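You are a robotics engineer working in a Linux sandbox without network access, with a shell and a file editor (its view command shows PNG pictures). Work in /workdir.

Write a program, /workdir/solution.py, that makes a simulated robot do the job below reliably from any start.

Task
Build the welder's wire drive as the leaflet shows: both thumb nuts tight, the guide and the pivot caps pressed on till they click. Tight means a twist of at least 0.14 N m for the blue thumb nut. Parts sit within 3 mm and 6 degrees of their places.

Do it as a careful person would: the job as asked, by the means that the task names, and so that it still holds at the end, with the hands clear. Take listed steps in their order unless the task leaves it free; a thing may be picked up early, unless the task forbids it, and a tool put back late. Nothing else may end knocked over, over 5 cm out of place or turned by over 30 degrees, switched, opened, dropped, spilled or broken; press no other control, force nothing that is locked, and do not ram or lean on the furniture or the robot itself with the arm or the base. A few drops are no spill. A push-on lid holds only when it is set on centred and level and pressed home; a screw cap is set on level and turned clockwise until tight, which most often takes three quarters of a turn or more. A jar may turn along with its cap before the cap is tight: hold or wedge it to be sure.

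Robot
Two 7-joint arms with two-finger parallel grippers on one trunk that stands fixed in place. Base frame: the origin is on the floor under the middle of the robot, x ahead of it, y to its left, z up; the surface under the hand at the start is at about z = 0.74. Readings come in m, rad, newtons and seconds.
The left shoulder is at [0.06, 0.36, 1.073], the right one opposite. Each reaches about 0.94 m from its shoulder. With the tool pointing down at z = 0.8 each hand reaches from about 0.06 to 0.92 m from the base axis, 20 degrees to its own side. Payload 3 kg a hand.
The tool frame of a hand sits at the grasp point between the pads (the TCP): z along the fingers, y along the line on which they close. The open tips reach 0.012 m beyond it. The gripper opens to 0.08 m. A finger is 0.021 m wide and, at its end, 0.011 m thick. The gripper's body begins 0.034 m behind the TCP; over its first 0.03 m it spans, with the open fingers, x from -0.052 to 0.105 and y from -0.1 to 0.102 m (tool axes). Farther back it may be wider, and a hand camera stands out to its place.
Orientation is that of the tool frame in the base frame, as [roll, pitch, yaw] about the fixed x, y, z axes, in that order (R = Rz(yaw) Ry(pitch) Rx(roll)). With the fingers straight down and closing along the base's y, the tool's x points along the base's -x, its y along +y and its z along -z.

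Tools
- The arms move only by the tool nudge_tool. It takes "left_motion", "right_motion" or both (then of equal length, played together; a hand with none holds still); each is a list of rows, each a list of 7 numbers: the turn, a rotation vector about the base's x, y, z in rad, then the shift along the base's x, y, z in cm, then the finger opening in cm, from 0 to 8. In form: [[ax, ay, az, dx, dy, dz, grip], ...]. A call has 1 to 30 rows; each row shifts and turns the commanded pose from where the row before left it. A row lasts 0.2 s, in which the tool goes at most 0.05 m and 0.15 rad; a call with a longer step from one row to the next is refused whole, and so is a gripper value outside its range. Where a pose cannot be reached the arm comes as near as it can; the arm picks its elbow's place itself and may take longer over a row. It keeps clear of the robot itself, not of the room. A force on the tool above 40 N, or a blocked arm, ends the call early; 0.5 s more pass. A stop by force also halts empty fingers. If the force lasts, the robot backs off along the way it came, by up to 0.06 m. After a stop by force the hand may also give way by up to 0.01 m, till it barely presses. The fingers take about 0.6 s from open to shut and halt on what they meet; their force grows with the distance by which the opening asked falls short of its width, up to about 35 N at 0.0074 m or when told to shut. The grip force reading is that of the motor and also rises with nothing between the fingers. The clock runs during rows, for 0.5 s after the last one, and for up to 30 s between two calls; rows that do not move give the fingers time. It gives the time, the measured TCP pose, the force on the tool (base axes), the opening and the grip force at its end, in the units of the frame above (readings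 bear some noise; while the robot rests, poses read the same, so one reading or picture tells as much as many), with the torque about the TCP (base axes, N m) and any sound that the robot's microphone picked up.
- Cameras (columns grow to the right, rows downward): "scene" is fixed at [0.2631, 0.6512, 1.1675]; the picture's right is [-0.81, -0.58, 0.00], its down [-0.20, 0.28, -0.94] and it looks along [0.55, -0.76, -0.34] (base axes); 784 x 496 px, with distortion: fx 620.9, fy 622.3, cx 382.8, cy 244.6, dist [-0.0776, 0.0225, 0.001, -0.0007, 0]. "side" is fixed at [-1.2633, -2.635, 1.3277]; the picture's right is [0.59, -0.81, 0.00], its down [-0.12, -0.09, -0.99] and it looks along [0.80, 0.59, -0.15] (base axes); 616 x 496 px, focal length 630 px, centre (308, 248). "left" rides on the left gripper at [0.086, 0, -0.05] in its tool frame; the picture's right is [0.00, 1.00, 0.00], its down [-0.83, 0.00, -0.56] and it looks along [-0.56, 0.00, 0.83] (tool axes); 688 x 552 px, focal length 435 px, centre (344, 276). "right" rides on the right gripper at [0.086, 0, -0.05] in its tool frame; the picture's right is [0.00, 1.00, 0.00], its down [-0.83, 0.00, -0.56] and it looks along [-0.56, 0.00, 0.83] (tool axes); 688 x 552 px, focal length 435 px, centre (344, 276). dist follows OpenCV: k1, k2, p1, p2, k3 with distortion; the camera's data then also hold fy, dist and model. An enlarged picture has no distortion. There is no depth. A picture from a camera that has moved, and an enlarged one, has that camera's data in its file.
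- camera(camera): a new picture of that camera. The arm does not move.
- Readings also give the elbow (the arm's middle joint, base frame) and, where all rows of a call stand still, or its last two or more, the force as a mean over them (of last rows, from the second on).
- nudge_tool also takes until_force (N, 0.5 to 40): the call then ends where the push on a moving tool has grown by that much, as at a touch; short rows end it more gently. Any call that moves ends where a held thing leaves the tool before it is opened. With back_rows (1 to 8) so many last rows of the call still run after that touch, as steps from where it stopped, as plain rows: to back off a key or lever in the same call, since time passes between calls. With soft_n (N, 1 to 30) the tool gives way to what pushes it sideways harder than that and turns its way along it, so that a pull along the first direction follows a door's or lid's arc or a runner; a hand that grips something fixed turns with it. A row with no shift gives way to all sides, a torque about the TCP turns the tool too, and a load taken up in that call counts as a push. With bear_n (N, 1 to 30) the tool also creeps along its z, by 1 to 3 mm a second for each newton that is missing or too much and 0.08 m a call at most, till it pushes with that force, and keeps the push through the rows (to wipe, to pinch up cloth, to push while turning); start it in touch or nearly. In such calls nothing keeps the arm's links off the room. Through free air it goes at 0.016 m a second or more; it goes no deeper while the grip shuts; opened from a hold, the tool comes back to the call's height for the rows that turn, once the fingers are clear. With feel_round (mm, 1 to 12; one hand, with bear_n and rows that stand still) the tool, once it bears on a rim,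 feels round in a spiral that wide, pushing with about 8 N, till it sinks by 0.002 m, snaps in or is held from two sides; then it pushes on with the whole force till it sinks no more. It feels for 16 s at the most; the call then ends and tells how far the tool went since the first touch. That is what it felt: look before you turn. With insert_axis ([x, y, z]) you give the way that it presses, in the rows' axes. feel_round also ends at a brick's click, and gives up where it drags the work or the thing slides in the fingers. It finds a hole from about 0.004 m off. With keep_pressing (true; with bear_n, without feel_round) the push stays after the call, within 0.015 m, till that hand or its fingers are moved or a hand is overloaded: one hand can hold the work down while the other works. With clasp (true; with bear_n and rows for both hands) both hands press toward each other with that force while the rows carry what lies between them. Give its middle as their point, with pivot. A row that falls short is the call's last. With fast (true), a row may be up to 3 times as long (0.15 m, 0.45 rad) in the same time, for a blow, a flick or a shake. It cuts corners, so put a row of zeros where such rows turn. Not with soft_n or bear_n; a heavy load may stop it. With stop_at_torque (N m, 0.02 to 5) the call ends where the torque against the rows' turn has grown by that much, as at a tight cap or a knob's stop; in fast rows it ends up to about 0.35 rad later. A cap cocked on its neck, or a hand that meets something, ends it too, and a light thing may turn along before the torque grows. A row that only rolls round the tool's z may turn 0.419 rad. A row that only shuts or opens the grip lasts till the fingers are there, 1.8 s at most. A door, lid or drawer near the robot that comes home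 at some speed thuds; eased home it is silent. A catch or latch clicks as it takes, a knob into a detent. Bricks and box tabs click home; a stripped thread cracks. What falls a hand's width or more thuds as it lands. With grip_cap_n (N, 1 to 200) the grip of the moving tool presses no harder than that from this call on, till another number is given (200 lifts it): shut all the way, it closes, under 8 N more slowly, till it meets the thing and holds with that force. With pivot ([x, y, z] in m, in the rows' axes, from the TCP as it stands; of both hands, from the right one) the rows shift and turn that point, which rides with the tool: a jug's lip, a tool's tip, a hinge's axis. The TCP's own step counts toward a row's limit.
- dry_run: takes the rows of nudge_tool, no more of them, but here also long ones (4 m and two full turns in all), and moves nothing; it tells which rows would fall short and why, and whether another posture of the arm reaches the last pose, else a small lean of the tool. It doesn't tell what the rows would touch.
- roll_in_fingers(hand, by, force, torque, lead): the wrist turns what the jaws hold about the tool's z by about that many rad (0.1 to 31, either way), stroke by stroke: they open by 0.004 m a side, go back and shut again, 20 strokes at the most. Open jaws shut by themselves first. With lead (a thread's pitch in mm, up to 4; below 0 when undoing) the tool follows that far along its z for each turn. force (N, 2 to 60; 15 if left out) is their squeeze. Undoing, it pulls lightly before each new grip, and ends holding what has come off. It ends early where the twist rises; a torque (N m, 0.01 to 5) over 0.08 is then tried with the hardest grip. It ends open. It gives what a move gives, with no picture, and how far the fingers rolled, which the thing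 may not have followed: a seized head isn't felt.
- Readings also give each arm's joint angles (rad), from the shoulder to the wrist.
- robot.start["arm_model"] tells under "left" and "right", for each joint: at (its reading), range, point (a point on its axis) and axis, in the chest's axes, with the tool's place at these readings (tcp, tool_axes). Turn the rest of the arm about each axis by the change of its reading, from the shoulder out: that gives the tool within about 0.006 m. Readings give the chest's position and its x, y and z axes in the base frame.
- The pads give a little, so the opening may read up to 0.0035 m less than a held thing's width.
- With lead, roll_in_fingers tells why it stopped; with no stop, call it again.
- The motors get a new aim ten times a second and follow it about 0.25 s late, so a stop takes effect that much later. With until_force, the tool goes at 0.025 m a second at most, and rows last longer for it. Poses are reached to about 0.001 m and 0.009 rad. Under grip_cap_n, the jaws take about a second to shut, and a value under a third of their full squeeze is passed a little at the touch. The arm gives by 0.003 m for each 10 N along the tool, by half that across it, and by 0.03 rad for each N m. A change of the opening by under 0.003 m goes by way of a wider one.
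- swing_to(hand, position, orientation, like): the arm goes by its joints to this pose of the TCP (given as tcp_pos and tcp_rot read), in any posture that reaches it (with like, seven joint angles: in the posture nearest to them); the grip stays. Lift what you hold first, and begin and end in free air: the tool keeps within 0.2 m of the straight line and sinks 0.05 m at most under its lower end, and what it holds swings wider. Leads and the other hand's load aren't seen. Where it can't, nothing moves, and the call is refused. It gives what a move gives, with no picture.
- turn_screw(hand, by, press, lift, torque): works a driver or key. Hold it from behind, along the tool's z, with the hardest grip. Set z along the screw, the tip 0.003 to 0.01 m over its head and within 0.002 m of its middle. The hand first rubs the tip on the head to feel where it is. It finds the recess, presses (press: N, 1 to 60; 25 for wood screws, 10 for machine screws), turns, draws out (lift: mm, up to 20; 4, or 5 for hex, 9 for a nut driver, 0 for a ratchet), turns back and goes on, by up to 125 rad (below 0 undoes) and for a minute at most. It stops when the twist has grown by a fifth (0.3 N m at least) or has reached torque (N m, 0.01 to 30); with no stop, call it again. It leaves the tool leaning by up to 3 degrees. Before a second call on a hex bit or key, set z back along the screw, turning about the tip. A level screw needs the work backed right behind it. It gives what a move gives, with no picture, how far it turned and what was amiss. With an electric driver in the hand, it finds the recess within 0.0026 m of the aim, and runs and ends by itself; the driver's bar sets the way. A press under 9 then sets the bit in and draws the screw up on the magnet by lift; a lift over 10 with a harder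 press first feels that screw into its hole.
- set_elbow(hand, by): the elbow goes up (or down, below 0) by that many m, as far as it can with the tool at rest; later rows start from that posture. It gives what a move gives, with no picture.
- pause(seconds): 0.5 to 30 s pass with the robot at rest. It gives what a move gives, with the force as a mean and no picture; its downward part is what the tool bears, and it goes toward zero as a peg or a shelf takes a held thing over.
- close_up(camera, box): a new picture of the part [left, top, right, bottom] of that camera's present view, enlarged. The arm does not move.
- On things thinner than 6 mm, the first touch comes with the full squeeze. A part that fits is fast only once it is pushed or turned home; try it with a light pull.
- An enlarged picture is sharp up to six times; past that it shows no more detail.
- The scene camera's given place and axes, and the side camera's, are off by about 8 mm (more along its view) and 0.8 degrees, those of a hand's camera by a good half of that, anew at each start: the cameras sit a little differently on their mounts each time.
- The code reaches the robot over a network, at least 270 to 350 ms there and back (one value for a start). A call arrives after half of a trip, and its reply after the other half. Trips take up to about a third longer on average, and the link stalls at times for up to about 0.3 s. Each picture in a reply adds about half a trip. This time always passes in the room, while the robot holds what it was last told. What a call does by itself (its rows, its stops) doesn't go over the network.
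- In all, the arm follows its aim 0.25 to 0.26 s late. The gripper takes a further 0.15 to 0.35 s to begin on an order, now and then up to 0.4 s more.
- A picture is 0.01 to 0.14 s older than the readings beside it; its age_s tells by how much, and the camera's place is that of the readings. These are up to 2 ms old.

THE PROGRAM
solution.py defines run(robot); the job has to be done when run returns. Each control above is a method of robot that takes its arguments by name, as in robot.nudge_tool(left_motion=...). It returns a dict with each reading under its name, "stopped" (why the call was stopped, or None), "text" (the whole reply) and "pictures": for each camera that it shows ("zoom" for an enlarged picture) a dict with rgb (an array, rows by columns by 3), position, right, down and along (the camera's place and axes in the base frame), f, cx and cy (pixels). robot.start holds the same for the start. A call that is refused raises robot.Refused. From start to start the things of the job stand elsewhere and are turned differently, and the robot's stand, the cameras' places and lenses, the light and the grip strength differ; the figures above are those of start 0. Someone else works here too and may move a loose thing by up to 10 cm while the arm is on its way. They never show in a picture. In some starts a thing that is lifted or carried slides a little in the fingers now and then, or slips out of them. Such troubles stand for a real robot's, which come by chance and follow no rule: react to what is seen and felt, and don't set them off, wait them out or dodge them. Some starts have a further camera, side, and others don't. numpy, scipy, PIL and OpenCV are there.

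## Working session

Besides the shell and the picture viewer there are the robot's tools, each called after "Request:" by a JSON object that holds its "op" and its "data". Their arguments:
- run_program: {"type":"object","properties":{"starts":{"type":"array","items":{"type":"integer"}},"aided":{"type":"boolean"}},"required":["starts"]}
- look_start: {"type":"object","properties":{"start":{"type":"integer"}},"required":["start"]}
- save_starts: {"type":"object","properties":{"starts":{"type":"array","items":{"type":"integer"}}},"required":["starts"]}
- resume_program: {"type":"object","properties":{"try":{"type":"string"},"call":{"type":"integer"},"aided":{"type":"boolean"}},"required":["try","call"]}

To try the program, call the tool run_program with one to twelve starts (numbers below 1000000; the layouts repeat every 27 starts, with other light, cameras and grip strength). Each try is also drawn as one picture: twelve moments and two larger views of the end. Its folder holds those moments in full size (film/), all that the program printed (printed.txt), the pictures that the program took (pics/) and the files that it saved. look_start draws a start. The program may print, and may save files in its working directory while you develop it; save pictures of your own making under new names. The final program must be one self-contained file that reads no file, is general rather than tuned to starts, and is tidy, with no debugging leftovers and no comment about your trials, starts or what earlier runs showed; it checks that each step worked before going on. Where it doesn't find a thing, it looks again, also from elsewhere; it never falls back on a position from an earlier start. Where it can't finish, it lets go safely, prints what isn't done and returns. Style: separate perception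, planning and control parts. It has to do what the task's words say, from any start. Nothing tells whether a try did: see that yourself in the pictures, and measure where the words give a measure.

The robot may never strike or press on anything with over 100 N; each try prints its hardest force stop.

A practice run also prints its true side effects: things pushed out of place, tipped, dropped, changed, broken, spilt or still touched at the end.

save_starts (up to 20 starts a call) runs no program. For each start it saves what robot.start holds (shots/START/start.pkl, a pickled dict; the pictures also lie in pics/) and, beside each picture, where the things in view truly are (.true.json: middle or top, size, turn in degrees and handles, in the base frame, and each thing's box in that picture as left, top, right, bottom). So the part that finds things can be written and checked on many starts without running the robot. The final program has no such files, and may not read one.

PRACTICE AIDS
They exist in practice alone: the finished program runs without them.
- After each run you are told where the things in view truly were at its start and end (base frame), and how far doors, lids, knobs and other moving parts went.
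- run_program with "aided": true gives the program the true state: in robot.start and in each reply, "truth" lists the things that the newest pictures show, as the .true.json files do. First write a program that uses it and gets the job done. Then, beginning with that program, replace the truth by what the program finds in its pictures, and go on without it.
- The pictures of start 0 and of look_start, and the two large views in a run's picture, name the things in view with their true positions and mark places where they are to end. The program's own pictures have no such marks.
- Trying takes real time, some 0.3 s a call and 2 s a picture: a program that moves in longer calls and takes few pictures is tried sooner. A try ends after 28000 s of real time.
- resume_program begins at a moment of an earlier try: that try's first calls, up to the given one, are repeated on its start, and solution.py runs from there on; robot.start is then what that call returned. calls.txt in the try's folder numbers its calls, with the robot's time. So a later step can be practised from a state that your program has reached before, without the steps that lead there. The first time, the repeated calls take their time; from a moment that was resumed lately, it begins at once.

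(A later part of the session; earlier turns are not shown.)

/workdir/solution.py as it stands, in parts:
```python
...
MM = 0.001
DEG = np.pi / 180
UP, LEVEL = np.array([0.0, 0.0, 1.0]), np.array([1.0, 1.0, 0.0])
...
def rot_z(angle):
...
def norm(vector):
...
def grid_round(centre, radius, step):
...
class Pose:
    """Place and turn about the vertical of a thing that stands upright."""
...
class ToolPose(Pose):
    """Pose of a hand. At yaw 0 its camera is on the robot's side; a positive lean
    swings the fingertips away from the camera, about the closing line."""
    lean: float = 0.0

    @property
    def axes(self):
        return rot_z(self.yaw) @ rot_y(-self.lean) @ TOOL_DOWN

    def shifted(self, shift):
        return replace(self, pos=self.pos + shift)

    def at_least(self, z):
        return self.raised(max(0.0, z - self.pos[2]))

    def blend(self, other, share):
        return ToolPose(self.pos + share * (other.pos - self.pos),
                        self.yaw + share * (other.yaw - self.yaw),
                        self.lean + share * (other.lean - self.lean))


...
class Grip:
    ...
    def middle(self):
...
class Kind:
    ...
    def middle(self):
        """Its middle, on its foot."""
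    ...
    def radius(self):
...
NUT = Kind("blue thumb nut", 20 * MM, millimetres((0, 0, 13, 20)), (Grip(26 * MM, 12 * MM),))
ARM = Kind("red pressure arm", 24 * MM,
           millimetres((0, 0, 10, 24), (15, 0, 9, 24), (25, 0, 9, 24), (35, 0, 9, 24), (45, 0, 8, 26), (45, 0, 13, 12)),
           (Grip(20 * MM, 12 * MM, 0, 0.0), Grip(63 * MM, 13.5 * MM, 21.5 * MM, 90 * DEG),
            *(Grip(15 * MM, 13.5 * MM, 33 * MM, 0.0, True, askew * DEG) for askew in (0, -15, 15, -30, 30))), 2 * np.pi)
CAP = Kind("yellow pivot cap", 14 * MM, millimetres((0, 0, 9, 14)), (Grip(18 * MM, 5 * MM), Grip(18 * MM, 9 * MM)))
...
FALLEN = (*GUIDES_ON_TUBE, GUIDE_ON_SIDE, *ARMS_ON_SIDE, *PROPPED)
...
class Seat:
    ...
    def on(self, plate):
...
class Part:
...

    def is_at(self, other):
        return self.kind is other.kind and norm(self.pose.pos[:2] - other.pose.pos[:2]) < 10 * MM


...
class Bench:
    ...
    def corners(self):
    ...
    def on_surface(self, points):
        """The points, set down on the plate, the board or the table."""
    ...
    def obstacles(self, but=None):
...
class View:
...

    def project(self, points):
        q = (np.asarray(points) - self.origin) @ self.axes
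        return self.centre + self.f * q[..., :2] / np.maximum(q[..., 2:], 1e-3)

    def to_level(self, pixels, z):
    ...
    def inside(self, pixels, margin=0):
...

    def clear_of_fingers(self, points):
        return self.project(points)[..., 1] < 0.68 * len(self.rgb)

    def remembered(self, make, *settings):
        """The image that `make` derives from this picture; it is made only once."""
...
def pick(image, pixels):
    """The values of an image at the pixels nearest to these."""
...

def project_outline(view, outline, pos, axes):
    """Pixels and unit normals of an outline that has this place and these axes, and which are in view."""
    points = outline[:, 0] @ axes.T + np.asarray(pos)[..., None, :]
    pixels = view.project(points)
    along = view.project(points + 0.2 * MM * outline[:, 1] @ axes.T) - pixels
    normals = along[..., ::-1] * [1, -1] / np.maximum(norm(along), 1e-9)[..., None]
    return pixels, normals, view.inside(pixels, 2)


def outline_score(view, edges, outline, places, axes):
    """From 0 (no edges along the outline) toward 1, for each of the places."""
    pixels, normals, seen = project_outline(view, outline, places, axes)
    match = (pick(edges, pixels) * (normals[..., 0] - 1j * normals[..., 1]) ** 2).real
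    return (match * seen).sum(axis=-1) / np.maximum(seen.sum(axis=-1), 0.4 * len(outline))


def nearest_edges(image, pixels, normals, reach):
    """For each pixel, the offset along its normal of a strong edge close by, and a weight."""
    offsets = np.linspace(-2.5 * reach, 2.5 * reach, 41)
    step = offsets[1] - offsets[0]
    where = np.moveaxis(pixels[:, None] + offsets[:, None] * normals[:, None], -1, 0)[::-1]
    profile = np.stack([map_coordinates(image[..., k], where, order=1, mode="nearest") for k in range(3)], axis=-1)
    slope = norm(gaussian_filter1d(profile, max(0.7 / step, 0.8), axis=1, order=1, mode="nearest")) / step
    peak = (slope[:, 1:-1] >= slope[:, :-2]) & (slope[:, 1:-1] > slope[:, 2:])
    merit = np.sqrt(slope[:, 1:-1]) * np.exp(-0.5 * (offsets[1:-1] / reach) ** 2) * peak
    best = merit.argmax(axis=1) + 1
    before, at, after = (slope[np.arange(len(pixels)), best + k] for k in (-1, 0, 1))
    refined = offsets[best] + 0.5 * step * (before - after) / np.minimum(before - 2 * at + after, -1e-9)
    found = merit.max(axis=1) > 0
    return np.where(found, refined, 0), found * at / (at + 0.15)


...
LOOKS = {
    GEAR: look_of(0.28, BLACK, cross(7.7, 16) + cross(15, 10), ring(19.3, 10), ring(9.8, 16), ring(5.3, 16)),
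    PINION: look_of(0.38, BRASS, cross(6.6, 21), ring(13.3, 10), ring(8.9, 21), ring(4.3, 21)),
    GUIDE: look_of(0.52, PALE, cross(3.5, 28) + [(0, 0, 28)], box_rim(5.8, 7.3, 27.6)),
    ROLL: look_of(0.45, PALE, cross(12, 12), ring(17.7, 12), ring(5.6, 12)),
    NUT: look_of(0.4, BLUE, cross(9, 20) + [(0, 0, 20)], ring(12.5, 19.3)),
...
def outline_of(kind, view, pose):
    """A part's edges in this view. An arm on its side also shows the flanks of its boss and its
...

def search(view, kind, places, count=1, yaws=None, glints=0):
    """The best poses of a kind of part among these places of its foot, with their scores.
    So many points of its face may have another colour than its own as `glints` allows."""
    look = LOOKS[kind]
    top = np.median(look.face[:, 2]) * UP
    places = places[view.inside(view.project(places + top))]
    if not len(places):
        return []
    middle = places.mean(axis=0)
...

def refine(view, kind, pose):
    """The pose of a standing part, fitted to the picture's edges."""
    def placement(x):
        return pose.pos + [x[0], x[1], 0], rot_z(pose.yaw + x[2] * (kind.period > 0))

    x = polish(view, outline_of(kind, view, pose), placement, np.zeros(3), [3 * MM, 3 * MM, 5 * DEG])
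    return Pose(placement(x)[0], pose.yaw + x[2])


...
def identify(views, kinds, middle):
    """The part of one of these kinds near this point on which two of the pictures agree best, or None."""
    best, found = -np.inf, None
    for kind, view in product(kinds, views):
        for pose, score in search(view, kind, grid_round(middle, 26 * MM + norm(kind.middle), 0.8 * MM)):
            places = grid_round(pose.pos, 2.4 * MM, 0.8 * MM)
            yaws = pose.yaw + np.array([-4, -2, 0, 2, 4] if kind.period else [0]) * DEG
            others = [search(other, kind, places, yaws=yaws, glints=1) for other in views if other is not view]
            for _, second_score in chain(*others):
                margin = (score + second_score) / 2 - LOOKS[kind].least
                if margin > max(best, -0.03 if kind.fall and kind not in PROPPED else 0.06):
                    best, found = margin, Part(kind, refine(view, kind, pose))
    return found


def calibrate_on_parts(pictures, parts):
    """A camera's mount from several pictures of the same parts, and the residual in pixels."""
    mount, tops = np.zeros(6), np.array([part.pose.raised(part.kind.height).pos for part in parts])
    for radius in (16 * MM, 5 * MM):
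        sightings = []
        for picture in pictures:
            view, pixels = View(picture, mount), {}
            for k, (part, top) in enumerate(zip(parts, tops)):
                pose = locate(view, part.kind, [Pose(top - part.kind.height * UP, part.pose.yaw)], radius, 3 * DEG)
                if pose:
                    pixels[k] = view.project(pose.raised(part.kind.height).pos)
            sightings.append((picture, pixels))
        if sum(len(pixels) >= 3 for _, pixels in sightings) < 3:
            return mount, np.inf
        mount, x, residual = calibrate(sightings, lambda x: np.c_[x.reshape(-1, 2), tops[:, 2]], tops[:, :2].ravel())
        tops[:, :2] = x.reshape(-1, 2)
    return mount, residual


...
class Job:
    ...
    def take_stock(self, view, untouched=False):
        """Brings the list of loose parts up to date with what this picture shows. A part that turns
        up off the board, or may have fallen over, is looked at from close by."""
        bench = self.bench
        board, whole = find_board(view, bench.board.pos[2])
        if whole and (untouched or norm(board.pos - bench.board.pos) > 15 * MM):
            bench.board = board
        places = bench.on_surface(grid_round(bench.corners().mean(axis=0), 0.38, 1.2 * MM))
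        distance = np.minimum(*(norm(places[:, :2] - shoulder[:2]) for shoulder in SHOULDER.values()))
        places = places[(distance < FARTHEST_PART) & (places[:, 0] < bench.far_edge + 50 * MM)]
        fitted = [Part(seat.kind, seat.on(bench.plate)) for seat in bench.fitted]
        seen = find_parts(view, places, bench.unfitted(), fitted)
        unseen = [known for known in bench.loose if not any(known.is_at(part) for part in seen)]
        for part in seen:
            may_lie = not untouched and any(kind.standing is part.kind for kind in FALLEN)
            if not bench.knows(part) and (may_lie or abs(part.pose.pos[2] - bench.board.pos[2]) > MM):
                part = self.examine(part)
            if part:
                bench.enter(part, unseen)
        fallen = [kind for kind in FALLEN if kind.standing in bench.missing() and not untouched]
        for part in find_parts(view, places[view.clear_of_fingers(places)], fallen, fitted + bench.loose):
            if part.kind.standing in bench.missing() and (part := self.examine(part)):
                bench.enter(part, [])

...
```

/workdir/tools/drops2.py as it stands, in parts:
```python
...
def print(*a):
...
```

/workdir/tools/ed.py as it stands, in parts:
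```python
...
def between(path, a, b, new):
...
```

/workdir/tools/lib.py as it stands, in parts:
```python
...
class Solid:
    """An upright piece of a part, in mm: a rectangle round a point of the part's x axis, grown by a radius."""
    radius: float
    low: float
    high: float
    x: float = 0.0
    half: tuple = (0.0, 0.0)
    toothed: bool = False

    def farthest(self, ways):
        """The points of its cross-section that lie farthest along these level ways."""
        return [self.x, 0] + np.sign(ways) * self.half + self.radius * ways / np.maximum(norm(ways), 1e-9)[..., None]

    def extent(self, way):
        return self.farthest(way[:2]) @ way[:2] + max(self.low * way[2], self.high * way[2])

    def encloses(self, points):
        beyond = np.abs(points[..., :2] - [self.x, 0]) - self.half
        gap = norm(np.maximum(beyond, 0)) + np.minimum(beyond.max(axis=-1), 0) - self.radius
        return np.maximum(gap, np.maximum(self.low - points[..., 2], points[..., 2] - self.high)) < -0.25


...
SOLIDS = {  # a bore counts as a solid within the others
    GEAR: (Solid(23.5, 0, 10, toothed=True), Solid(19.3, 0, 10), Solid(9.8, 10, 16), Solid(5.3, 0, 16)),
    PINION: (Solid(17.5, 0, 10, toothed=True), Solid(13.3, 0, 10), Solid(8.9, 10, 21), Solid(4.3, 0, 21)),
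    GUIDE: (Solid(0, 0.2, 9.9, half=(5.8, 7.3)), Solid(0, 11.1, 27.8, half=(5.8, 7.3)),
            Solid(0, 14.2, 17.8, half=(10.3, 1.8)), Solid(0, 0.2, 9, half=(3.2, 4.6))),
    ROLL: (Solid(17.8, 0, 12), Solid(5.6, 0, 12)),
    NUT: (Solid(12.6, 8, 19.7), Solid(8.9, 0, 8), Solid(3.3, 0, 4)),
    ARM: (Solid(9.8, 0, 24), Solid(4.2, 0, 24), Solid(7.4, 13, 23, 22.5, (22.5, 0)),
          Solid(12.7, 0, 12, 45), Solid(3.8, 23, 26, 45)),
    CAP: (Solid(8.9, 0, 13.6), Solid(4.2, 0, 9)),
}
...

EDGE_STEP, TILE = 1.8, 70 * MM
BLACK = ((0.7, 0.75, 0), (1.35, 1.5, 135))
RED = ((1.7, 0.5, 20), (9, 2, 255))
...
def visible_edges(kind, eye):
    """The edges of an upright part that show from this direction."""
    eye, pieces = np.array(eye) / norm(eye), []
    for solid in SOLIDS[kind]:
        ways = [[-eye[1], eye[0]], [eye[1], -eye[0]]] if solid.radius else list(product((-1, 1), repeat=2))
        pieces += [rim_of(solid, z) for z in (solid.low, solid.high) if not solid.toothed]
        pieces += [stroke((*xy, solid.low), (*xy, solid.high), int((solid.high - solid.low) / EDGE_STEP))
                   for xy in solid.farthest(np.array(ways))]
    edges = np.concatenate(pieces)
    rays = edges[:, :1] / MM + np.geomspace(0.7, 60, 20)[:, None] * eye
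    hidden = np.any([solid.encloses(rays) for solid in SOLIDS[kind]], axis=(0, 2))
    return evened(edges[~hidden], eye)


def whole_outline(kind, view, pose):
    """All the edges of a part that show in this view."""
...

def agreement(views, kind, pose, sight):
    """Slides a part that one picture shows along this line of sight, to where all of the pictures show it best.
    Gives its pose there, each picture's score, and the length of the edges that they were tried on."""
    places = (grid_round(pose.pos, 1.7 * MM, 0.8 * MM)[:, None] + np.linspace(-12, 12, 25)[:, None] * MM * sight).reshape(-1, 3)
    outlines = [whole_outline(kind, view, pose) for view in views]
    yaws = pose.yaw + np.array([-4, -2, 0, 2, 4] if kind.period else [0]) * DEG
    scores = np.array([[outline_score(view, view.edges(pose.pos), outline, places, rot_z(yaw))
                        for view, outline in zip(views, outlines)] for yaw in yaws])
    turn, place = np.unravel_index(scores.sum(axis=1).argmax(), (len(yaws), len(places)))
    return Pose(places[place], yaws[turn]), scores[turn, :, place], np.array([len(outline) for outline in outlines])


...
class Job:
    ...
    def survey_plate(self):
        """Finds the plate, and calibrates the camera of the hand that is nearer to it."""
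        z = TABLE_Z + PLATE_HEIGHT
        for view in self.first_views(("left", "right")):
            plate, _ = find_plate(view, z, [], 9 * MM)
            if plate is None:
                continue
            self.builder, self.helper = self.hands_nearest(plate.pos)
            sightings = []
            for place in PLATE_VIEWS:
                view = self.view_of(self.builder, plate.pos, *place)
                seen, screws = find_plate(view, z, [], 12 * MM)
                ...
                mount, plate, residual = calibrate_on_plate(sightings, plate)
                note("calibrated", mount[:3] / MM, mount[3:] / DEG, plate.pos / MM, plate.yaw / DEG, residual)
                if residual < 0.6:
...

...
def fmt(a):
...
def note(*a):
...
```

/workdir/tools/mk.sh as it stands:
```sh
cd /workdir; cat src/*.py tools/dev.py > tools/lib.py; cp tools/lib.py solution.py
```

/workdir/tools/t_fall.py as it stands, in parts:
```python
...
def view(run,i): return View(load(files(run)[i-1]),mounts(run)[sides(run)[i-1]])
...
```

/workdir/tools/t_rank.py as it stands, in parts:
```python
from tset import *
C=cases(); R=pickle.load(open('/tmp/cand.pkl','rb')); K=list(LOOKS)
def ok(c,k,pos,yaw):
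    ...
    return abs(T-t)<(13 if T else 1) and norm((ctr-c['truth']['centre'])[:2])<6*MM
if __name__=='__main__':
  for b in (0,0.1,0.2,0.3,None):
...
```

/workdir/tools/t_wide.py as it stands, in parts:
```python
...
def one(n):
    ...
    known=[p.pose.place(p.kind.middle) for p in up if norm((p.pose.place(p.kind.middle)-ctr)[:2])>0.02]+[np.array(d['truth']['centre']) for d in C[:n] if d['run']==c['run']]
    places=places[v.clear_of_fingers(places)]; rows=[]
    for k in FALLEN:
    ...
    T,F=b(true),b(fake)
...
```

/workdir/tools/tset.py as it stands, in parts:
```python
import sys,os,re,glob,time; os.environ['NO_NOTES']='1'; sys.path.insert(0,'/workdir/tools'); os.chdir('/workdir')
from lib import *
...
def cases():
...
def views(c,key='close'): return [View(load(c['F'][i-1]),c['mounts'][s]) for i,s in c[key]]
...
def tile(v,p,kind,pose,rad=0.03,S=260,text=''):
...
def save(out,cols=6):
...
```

```bash
cd /workdir && python3 - <<'E'
import sys; sys.path.insert(0,'tools'); from ed import *
between(B,'''def project_outline(view''','''def nearest_edges''','''def project_outline(view, outline, pos, axes):
    """Pixels and unit normals of an outline that has this place and these axes, and which are in view."""
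    points = pos + outline[:, 0] @ axes.T
    pixels = view.project(points)
    along = view.project(points + 0.2 * MM * outline[:, 1] @ axes.T) - pixels
    normals = along[:, ::-1] * [1, -1] / np.maximum(norm(along), 1e-9)[:, None]
    return pixels, normals, view.inside(pixels, 2)


def outline_score(view, edges, outline, places, axes):
    """From 0 (no edges along the outline) toward 1, for each of the places; they lie close together."""
    _, normals, _ = project_outline(view, outline, np.reshape(places, (-1, 3)).mean(axis=0), axes)
    pixels = view.project((outline[:, 0] @ axes.T), places[..., None, :])
    seen, match = view.inside(pixels, 2), (pick(edges, pixels) * (normals @ [1, -1j]) ** 2).real
    return (match * seen).sum(axis=-1) / np.maximum(seen.sum(axis=-1), 0.4 * len(outline))


''')
sub(B,'''    def project(self, points):
        q = (np.asarray(points) - self.origin) @ self.axes
        return self.centre + self.f * q[..., :2] / np.maximum(q[..., 2:], 1e-3)
''','''    def project(self, points, shifts=np.zeros(3)):
        x, y, z = (points @ axis + (shifts - self.origin) @ axis for axis in self.axes.T)
        scale = self.f / np.maximum(z, 1e-3)
        return np.stack([self.centre[0] + x * scale, self.centre[1] + y * scale], axis=-1)
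''')
sub(B,"view.project((outline[:, 0] @ axes.T), places","view.project(outline[:, 0] @ axes.T, places")
between(B,'''def search(view''','''def refine(view''','''def likely_places(view, kind, places):
    """Those of the places at which the picture has a part's colour, and edges that run in various directions."""
    pixels = view.project(places + np.median(LOOKS[kind].face[:, 2]) * UP)
    places, pixels = places[view.inside(pixels)], pixels[view.inside(pixels)]
    if not len(places):
        return places
    edges, window = view.edges(places.mean(axis=0)), (int(2 * kind.radius * view.scale(places.mean(axis=0))),) * 2
    edges = edges * (np.abs(edges) > 0.25)
    tint, strength, real, imag = (cv2.blur(np.float32(image), window) for image in (
        view.remembered(colour_mask, LOOKS[kind].colour), np.abs(edges), edges.real, edges.imag))
    return places[pick((tint > 0.08) & (strength - np.hypot(real, imag) > 0.1), pixels)]


def search(view, kind, places, count=1, yaws=None, glints=0):
    """The best poses of a kind of part among these places of its foot, with their scores.
    So many points of its face may have another colour than its own as `glints` allows."""
    look = LOOKS[kind]
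    if yaws is None:
        places, yaws = likely_places(view, kind, places), np.arange(0, max(kind.period, 1e-3), 2 * MM / kind.radius)
    places = places[view.inside(view.project(places + np.median(look.face[:, 2]) * UP))]
    if not len(places):
        return []
    mask, edges = view.remembered(colour_mask, look.colour), view.edges(places.mean(axis=0))
    tiles, rows = np.rint((places - places.mean(axis=0)) / TILE) @ [100, 1, 0], [np.zeros((0, 5))]
    for kept, yaw in product([places[tiles == tile] for tile in np.unique(tiles)], yaws):
        axes = rot_z(yaw)
        face = view.project(look.face @ axes.T, kept[:, None])
        kept = kept[((pick(mask, face) == 0) & view.inside(face)).sum(axis=1) <= glints]
        if len(kept):
            outline = outline_of(kind, view, Pose(kept.mean(axis=0), yaw))
            kept = kept[outline_score(view, edges, outline[::5], kept, axes) > 0.3 * look.least]
        if len(kept):
            rows.append(np.c_[kept, np.full(len(kept), yaw), outline_score(view, edges, outline, kept, axes)])
    rows, found = np.concatenate(rows), []
    while len(rows) and len(found) < count:
        best = rows[rows[:, 4].argmax()]
        found.append((Pose(best[:3], best[3]), best[4]))
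        rows = rows[norm(rows[:, :2] - best[:2]) > 17 * MM]
    return found


''')
sub(B,'''    def clear_of_fingers(self, points):
        return self.project(points)[..., 1] < 0.68 * len(self.rgb)
''','''    def shows_well(self, points):
        """Whether the points are clear of the picture's border and of the fingers."""
        pixels = self.project(points)
        return self.inside(pixels, 30) & (pixels[..., 1] < 0.66 * len(self.rgb))
''')
sub(J,"view.clear_of_fingers","view.shows_well")
sub(J,"grid_round(bench.corners().mean(axis=0), 0.38, 1.2 * MM)","grid_round(bench.corners().mean(axis=0), 0.48, 1.2 * MM)")
sub('tools/t_wide.py',"clear_of_fingers","shows_well"); sub('tools/t_wide.py',"0.38","0.48")
E
sh tools/mk.sh; cp final/solution.py solution.py; export OMP_NUM_THREADS=1 OPENBLAS_NUM_THREADS=1; time timeout 560 python3 tools/t_wide.py | sort -k2,2 -k3,3n
```

```text
43 arm 90 -- armF90s-86 0.44 | armF25s180 0.32 [ 805. -126.  761.] 1+4s
57 arm 90 -- armF90s-86 0.43 | armF13s180 0.32 [828. -17. 759.] 1+2s
85 arm 90 -- armF112s-93 0.40 | armF180s90 0.12 [625. -89. 760.] 1+2s
64 arm 112 -- armF112s93 0.49 | - 0.00 [0. 0. 0.] 1+1s
91 arm 112 -- armF112s-93 0.50 | - 0.00 [0. 0. 0.] 1+1s
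60 arm 153 -- armF155 0.38 | - 0.00 [0. 0. 0.] 1+3s
10 arm 178 -- armF180s90 0.67 | armF25s180 0.19 [ 611. -183.  740.] 1+2s
26 arm 178 -- armF13s180 0.34 | armF112s93 0.17 [939. 348. 739.] 1+1s
65 arm 178 -- armF180s90 0.48 | armF25s180 0.26 [711. 409. 740.] 1+4s
9 arm 178 -- armF180s90 0.59 | armF25s180 0.28 [841. -39. 760.] 1+3s
16 cap 90 up capF90 0.67 | - 0.00 [0. 0. 0.] 1+0s
24 cap 90 -- - 0.00 | - 0.00 [0. 0. 0.] 0+0s
79 cap 90 -- capF90 0.59 | - 0.00 [0. 0. 0.] 1+0s
8 cap 90 -- capF90 0.64 | - 0.00 [0. 0. 0.] 1+0s
15 cap 180 up capF180 0.81 | - 0.00 [0. 0. 0.] 1+0s
44 cap 180 -- capF180 0.60 | - 0.00 [0. 0. 0.] 1+0s
59 cap 180 -- capF180 0.51 | - 0.00 [0. 0. 0.] 1+0s
67 cap 180 -- capF180 0.44 | - 0.00 [0. 0. 0.] 0+0s
97 cap 180 -- capF180 0.63 | - 0.00 [0. 0. 0.] 1+0s
88 gear 28 -- gearF27 0.43 | gearF90 0.39 [831. 246. 740.] 1+8s
23 gear 31 -- gearF27 0.45 | gearF90 0.46 [485.  73. 739.] 1+2s
38 gear 54 -- gearF90 0.40 | gearF57 0.44 [637. -66. 761.] 1+4s
80 gear 55 -- gearF57 0.55 | gearF37 0.34 [784.  29. 760.] 1+4s
54 gear 90 -- gearF90 0.34 | gearF90 0.50 [873. 320. 739.] 1+9s
107 gear 180 -- gearF180 0.53 | gearF57 0.44 [776. 333. 740.] 1+7s
18 gear 180 -- gearF180 0.39 | gearF90 0.52 [454.  85. 740.] 1+6s
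40 gear 180 -- gearF180 0.47 | gearF47 0.45 [690. 224. 741.] 1+3s
5 gear 180 -- gearF180 0.44 | gearF90 0.43 [758. 316. 786.] 1+9s
61 gear 180 -- gearF180 0.49 | gearF57 0.60 [485.  53. 739.] 1+6s
94 gear 180 -- gearF180 0.39 | gearF90 0.57 [476.  58. 740.] 1+5s
98 gear 180 -- gearF180 0.26 | gearF57 0.48 [665. 337. 740.] 1+5s
108 guide 90 up guideF90s90 0.38 | guideF74 0.23 [612. 220. 786.] 1+2s
31 guide 90 -- guideF90s38 0.27 | guideF74 0.24 [731. 306. 740.] 0+5s
41 guide 90 -- guideF90s38 0.46 | guideF74 0.24 [641. 172. 787.] 1+4s
49 guide 90 up guideF90s90 0.32 | guideF74 0.17 [ 847. -122.  740.] 0+1s
75 guide 90 up guideF90s90 0.38 | guideF74 0.11 [ 839. -208.  740.] 0+1s
53 nut 65 up nutF65 0.58 | - 0.00 [0. 0. 0.] 1+0s
58 nut 65 up nutF65 0.53 | - 0.00 [0. 0. 0.] 1+0s
69 nut 65 up nutF65 0.48 | - 0.00 [0. 0. 0.] 1+0s
19 nut 66 up nutF77 0.56 | nutF90 0.31 [483.  15. 739.] 1+0s
25 nut 70 -- nutF77 0.60 | - 0.00 [0. 0. 0.] 1+0s
78 nut 77 up nutF65 0.55 | - 0.00 [0. 0. 0.] 1+0s
47 nut 90 up nutF90 0.41 | - 0.00 [0. 0. 0.] 1+1s
77 nut 90 up nutF90 0.51 | nutF77 0.16 [ 492. -327.  740.] 1+0s
1 nut 180 up nutF180 0.64 | - 0.00 [0. 0. 0.] 1+0s
105 nut 180 up nutF180 0.62 | - 0.00 [0. 0. 0.] 1+0s
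45 nut 180 up nutF65 0.66 | - 0.00 [0. 0. 0.] 1+0s
68 nut 180 up nutF180 0.51 | - 0.00 [0. 0. 0.] 1+0s
90 nut 180 up nutF180 0.64 | nutF90 0.26 [475.   6. 740.] 1+0s
99 nut 180 up nutF65 0.61 | - 0.00 [0. 0. 0.] 1+0s
86 pinion 129 -- pinionF129 0.59 | pinionF57 0.39 [615.  95. 740.] 1+3s
0 roll 55 -- rollF57 0.55 | rollF57 0.32 [ 704. -191.  740.] 1+2s
36 roll 90 -- rollF57 0.46 | rollF57 0.43 [ 559. -218.  741.] 1+2s
96 roll 90 -- rollF37 0.27 | rollF90 0.45 [689. 392. 786.] 1+7s
17 roll 125 -- rollF37 0.82 | rollF90 0.49 [788. 187. 740.] 1+5s
real	1m29.900s
user	2m52.716s
sys	0m0.629s
```

```bash
cd /workdir && python3 - <<'E'
import sys; sys.path.insert(0,'tools'); from ed import *
between(B,'''def agreement(views''','''def calibrate_on_parts''','''def evidence(part, view, score):
    """A match counts for more, the more edges it rests on."""
    return (score - 0.2) * len(whole_outline(part.kind, view, part.pose))


def find_suspects(view, places, kinds):
    """What may be fallen parts of these kinds, the likeliest first."""
    seen = [(Part(kind, pose), score) for kind in FALLEN if kind.standing in kinds
            for pose, score in search(view, kind, places, 6) if score > 0.8 * LOOKS[kind].least]
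    return [part for part, score in sorted(seen, key=lambda pair: -evidence(pair[0], view, pair[1]))]


def triangulate(views, part, eye):
    """The part, slid along the line of sight from the eye to where all of the pictures show it best, and their scores."""
    kind, pose = part.kind, part.pose
    slides = np.linspace(-12, 12, 25)[:, None] * MM * (eye - pose.pos) / norm(eye - pose.pos)
    places = (grid_round(pose.pos, 1.7 * MM, 0.8 * MM)[:, None] + slides).reshape(-1, 3)
    yaws = pose.yaw + np.array([-4, -2, 0, 2, 4] if kind.period else [0]) * DEG
    scores = np.array([[outline_score(view, view.edges(pose.pos), whole_outline(kind, view, pose), places, rot_z(yaw))
                        for view in views] for yaw in yaws])
    turn, place = np.unravel_index(scores.sum(axis=1).argmax(), (len(yaws), len(places)))
    return Part(kind, Pose(places[place], yaws[turn])), scores[turn, :, place]


def identify(views, standing, middle, levels, taken):
    """The part of this kind that the pictures show near this point, however it lies, and on about
    one of these levels; None if they show none but those already taken."""
    guesses, found = [], []
    for kind in (kind for kind in LOOKS if kind.standing is standing):
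        for view, level in product(views, levels):
            places = grid_round(np.r_[middle[:2], level], 26 * MM + norm(kind.middle), 1.2 * MM)
            guesses += [triangulate(views, Part(kind, pose), view.origin)
                        for pose, score in search(view, kind, places, 2) if score > 0.8 * LOOKS[kind].least * (0.7 if not kind.fall else 1)]
    return guesses


''')
E
sh tools/mk.sh; cp final/solution.py solution.py
cat > tools/t_id.py <<'E'
from tset import *
from multiprocessing import Pool
C=cases()
def levels(bench,m):
    ob=bench.obstacles(); lo=bench.on_surface(grid_round(m,35*MM,5*MM))[:,2].min()
    hi=ob[norm(ob[:,:2]-m[:2])-ob[:,3]<20*MM,2].max(initial=lo)
    return np.arange(lo,hi+10*MM,20*MM)
def one(a):
    n,kind=a; c=C[n]; V=views(c); t=time.time(); kind=list(LOOKS)[kind] if kind>=0 else c['kind']
    return [(list(LOOKS).index(p.kind),p.pose.pos,p.pose.yaw,s,np.array([len(whole_outline(p.kind,v,p.pose)) for v in V])) for p,s in identify(V,kind,c['middle'],levels(c['bench'],c['middle']),[])],time.time()-t
if __name__=='__main__':
    if len(sys.argv)>1:
        A=[(n,k) for n,c in enumerate(C) if c['mode']!='table' and c['kind'] in (CAP,NUT,ARM) for k in range(4)]
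        with Pool(2) as P: R=P.map(one,A,1)
        pickle.dump((A,R),open('/tmp/phantom.pkl','wb'))
    else:
        with Pool(2) as P: R=P.map(one,[(n,-1) for n in range(len(C))],1)
        pickle.dump(R,open('/tmp/cand.pkl','wb'))
    print(len(R),np.mean([r[1] for r in R]),max(r[1] for r in R))
E
export OMP_NUM_THREADS=1 OPENBLAS_NUM_THREADS=1; time timeout 570 python3 tools/t_id.py; python3 tools/t_rank.py
```

```text
110 2.709970316019925 10.591131210327148
0 102 110 [(6, 'nut', 0, 180, 0.4), (30, 'cap', 0, 180, 0.61), (35, 'nut', 0, 180, 0.41), (37, 'cap', 0, 180, 0.58), (56, 'guide', 0, 180, 0.33), (82, 'cap', 0, 180, 0.63), (87, 'guide', 0, 180, 0.4), (101, 'nut', 0, 180, 0.42)]
0.1 108 110 [(56, 'guide', 0, 180, 0.33), (87, 'guide', 0, 180, 0.4)]
0.2 109 110 [(87, 'guide', 0, 180, 0.4)]
0.3 110 110 []
None 103 110 [(1, 'nut', 180, 0, 0.69), (15, 'cap', 180, 0, 0.67), (45, 'nut', 180, 0, 0.63), (67, 'cap', 180, 0, 0.68), (90, 'nut', 180, 0, 0.71), (99, 'nut', 180, 0, 0.68), (105, 'nut', 180, 0, 0.61)]
arm 0.62/0.60/1 0.42/0.00/1 0.61/0.50/1
armF112s-93 0.53/0.50/4
armF112s93 0.48/0.37/2
armF155 0.42/0.29/4
armF180s90 0.66/0.60/2 0.69/0.66/1 0.43/0.00/-0 0.62/0.54/1
armF90s-86 0.51/0.39/4 0.45/0.38/-1 0.51/0.45/5
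cap 0.81/0.79/-0 0.80/0.76/-1 0.76/0.76/0 0.74/0.73/1 0.81/0.80/-1 0.82/0.80/-2 0.80/0.80/-0 0.79/0.79/0
capF180 0.63/0.27/-0 0.83/0.81/-0 0.81/0.78/-1 0.62/0.28/-0 0.80/0.80/-0
capF90 0.51/0.10/4 0.71/0.67/4 0.71/0.60/2 0.77/0.70/3
gear 0.47/0.43/-1 0.42/0.07/-0 0.51/0.41/-2 0.48/0.38/-0 0.52/0.51/-1 0.50/0.48/-1 0.56/0.55/-1 0.54/0.48/-0 0.49/0.43/-1 0.43/0.22/-1 0.62/0.59/-1
gearF180 0.42/0.34/0 0.41/0.25/-1 0.46/0.40/-0 0.48/0.45/-1 0.46/0.45/-1 0.44/0.40/-1 0.45/0.28/-0
gearF27 0.47/0.42/6 0.47/0.40/5
gearF57 0.43/0.37/7 0.57/0.45/4
gearF90 0.49/0.37/5
guide 0.27/0.00/-2 0.36/0.30/-2
guideF90s38 0.54/0.49/5 0.38/0.04/6
guideF90s90 0.47/0.42/0 0.53/0.51/-0 0.58/0.46/1
nut 0.68/0.66/-1 0.69/0.65/-1 0.72/0.69/0 0.68/0.66/0 0.56/0.46/1 0.72/0.69/-1 0.71/0.70/-1
nutF180 0.69/0.66/-0 0.63/0.58/-0 0.64/0.60/-1 0.69/0.65/-0 0.68/0.64/-0 0.50/0.22/0
nutF65 0.59/0.56/8 0.55/0.52/6 0.62/0.56/5 0.63/0.55/8 0.55/0.50/9
nutF77 0.54/0.50/8
nutF90 0.57/0.54/2 0.59/0.55/5
pinion 0.60/0.58/-0 0.60/0.56/-1 0.54/0.49/-1 0.64/0.62/-1 0.60/0.58/-1 0.48/0.19/-1 0.62/0.59/-1 0.68/0.60/-1
pinionF129 0.60/0.57/8
roll 0.78/0.71/-0 0.70/0.66/-1 0.68/0.52/-1 0.72/0.62/0 0.66/0.63/-0 0.77/0.71/-1 0.74/0.72/-1 0.67/0.61/-1 0.43/0.00/-2 0.64/0.55/-1 0.67/0.66/-1 0.71/0.66/1 0.70/0.57/-1 0.64/0.55/-1 0.74/0.68/-1
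rollF57 0.57/0.44/2 0.56/0.41/2
rollF90 0.56/0.50/5 0.50/0.45/8
real	2m32.181s
user	4m58.361s
sys	0m0.637s
```

```bash
cd /workdir && cat > /tmp/o.py <<'E'
import sys; sys.path.insert(0,'/workdir/tools')
from t_rank import *
out=[]
def draw(v,p,k,pose,S=330,rad=0.019):
    im=tile(v,p,k,None,rad,S); uv=v.project(p); r=rad*v.scale(p); kk=S/2/r
    o=whole_outline(k,v,pose); px,nm,_=project_outline(v,o,pose.pos,rot_z(pose.yaw)); m=(pick(v.edges(p),px)*(nm@[1,-1j])**2).real
    for q,s in zip(px,m): cv2.circle(im,tuple(np.int32((q-uv)*kk+S/2)),2,(0,255,0) if s>0.4 else (0,255,255) if s>0.1 else (0,0,255),-1)
    return im
for n in (87,56):
  c=C[n]; V=views(c)
  for name in ('guide','guideF180'):
    x=max([x for x in R[n][0] if fmt(K[x[0]])==name],key=lambda x:((x[3]-0.3)*x[4]).sum()); k=K[x[0]]
    print(n,fmt(k),x[1]/MM,x[2]/DEG,x[3],x[4])
    out+=[draw(v,np.array(c['truth']['centre']),k,Pose(x[1],x[2])) for v in V]
save(out,3)
E
python3 /tmp/o.py
```

```text
87 guide [763.94 -68.41 760.21] 52.5674090600784 [0.33 0.44 0.5 ] [101 100 134]
87 guideF180 [763.49 -68.06 761.86] 52.5674090600784 [0.38 0.4  0.41] [122 122 158]
56 guide [718.64 269.54 784.44] 116.04829993217245 [0.38 0.42 0.3 ] [106 101 106]
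56 guideF180 [719.2  270.34 785.32] 118.04829993217245 [0.34 0.35 0.28] [127 119 121]
```

View /workdir/v/a.png

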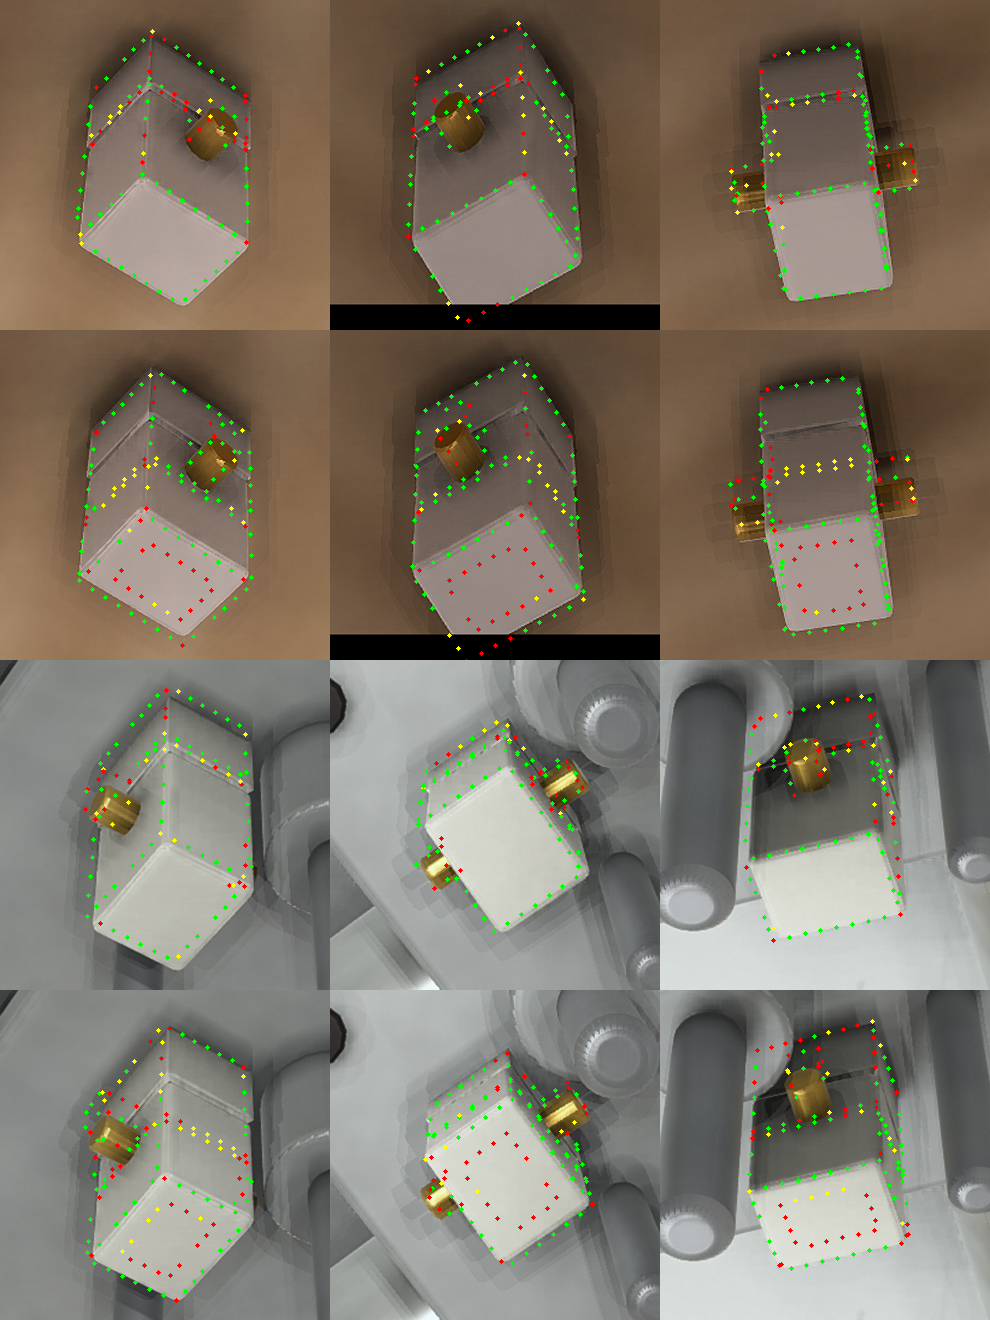

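```bash
cd /workdir && python3 - <<'E'
import sys; sys.path.insert(0,'tools'); from ed import *
sub(A,'''    """An upright piece of a part, in mm: a rectangle round a point of the part's x axis, grown by a radius."""''',
'''    """An upright piece of a part, in mm: a rectangle round a point of the part's x axis, grown by a radius.
    `rims` tells how many times the edges of its ends count in a picture."""''')
sub(A,"    toothed: bool = False\n","    rims: int = 1\n")
sub(A,"toothed=True","rims=0",2)
sub(A,"half=(3.2, 4.6))","half=(3.2, 4.6), rims=3)")
sub(A,"Solid(3.3, 0, 4)","Solid(3.3, 0, 4, rims=3)")
sub(A,"Solid(4.2, 0, 9)","Solid(4.2, 0, 9, rims=2)")
sub(B,"for z in (solid.low, solid.high) if not solid.toothed]","for z in (solid.low, solid.high)] * solid.rims")
between(B,'''    guesses, found = [], []''','''def calibrate_on_parts''','''    best, found = -np.inf, None
    for kind, view, level in product((kind for kind in LOOKS if kind.standing is standing), views, levels):
        for pose, score in search(view, kind, grid_round(np.r_[middle[:2], level], 26 * MM + norm(kind.middle), 1.2 * MM), 2):
            if score > FAINT:
                part, scores = triangulate(views, Part(kind, pose), view.origin)
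                weight = sum(map(evidence, [part] * len(views), views, scores))
                if weight > best and np.sort(scores)[-2:].mean() > 0.35 and not any(map(part.is_same, taken)):
                    note("identify", kind, scores, weight, part.pose.pos / MM, part.pose.yaw / DEG)
                    best, found = weight, part
    return found


''')
sub(B,"(score - 0.2) * len","(score - 0.27) * len")
sub(B,"if score > 0.8 * LOOKS[kind].least]","if score > FAINT]")
sub(B,"EDGE_STEP, TILE = 1.8, 70 * MM\n","EDGE_STEP, TILE, FAINT = 1.8, 70 * MM, 0.24\n")
sub(A,'''    def is_at(self, other):
''','''    @property
    def centre(self):
        return self.pose.place(self.kind.middle + self.kind.height / 2 * UP)

    def is_same(self, other):
        """Whether the two may be one part, seen in different ways."""
        return self.kind.standing is other.kind.standing and norm(self.centre - other.centre) < 12 * MM

    def is_at(self, other):
''')
E
sh tools/mk.sh; cp final/solution.py solution.py
cat > tools/t_old.py <<'E'
from tset import *
import tset, t_fall
from multiprocessing import Pool
SHORT={k.name.split()[-1]:k for k in LOOKS if not k.fall}
def triplets():
    out=[]
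    for f in sorted(glob.glob('runs/0[23]*/notes.txt')):
        run=f.split('/')[1]
        if not '025'<=run[:3]<='037': continue
        L=open(f).read().splitlines(); pics=[]; last=None
        if sum(l.startswith('calibrated') for l in L)!=2: continue
        for l in L:
            if l.startswith('pic '): pics.append(int(l.split()[1]))
            m=re.match(r'identify (\w+?)(F\d+)? (\S+) (\S+) \[([^]]*)\]',l)
            if m:
                key=(run,pics[-1])
                if key!=last: out.append(dict(run=run,pics=pics[-3:],kind=m[1],old=[])); last=key
                out[-1]['old'].append(((float(m[3])+float(m[4]))/2,m[2] or '',np.array(m[5].split(),float)*MM))
    keep=[]
    for c in out:
        c['best']=max(c['old'],key=lambda o:o[0])
        if not any(d['run']==c['run'] and d['kind']==c['kind'] and norm((d['best'][2]-c['best'][2])[:2])<0.008 for d in keep): keep.append(c)
    return keep
def V3(c): return [t_fall.view(c['run'],i) for i in c['pics']]
def aim(V,z):
    return np.mean([v.to_level(np.array(v.rgb.shape[1::-1])/2,z+0.01) for v in V[::2]],axis=0)*LEVEL+z*UP
def one(c):
    V=V3(c); z=c['best'][2][2]; m=aim(V,z)
    p=identify(V,SHORT[c['kind']],m,np.arange(0.74,z+0.035,0.02),[])
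    if not p: return m,None
    return m,(list(LOOKS).index(p.kind),p.pose.pos,p.pose.yaw,[float(outline_score(v,v.edges(p.pose.pos),whole_outline(p.kind,v,p.pose),p.pose.pos,rot_z(p.pose.yaw))) for v in V])
if __name__=='__main__':
    T=triplets(); print(len(T))
    with Pool(2) as P: R=P.map(one,T,1)
    pickle.dump((T,R),open('/tmp/old.pkl','wb')); K=list(LOOKS)
    import collections; G=collections.defaultdict(list)
    for n,(c,(m,r)) in enumerate(zip(T,R)):
        G[c['kind']+c['best'][1],fmt(K[r[0]]) if r else None].append(f"{n}:{c['best'][0]:.2f}>{np.sort(r[3])[-2:].mean():.2f}" if r else f"{n}:{c['best'][0]:.2f}")
    for k in sorted(G,key=str): print(*k,'|',*G[k])
E
export OMP_NUM_THREADS=1 OPENBLAS_NUM_THREADS=1; time timeout 570 python3 tools/t_old.py
```

```text
296
real	9m30.007s
user	0m0.498s
sys	0m0.081s
```

```bash
cd /workdir && ls && ls src tools old && md5sum solution.py final/solution.py old/final_036.py && wc -l src/*.py
```

```text
final
old
pics
runs
shots
solution.py
src
start0
tools
v
old:
a_model.py
b_view.py
b_view2.py
b_view3.py
c_plan.py
d_control.py
final_036.py
src_012
src_013
src_015
src_016
src_016b
src_020
src_022
src_025
src_027
src_035
src_037

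src:
a_model.py
b_perception.py
c_plan.py
d_control.py
e_job.py

tools:
cases.py
d.sh
dev.py
drops.py
drops2.py
dropsim.py
e.sh
ed.py
endtest.py
f.sh
far.py
final.py
g.sh
ik.py
lay.py
leaf.py
lib.py
lost.py
mk.sh
n.sh
pairs.py
pics.py
plansim.py
poptest.py
s.sh
sheet.py
short.py
show.py
t_board.py
t_fall.py
t_fall2.py
t_fall3.py
t_fall4.py
t_fall5.py
t_id.py
t_old.py
t_parm.py
t_prop.py
t_rank.py
t_route.py
t_show.py
t_slide.py
t_tip.py
t_tip2.py
t_wide.py
tab.py
top.py
topple.py
tset.py
tumble.py
xlib.py
396fe96c91473a694789ab81c9a9265e  solution.py
396fe96c91473a694789ab81c9a9265e  final/solution.py
396fe96c91473a694789ab81c9a9265e  old/final_036.py
   474 src/a_model.py
   563 src/b_perception.py
   307 src/c_plan.py
   185 src/d_control.py
   561 src/e_job.py
  2090 total
```

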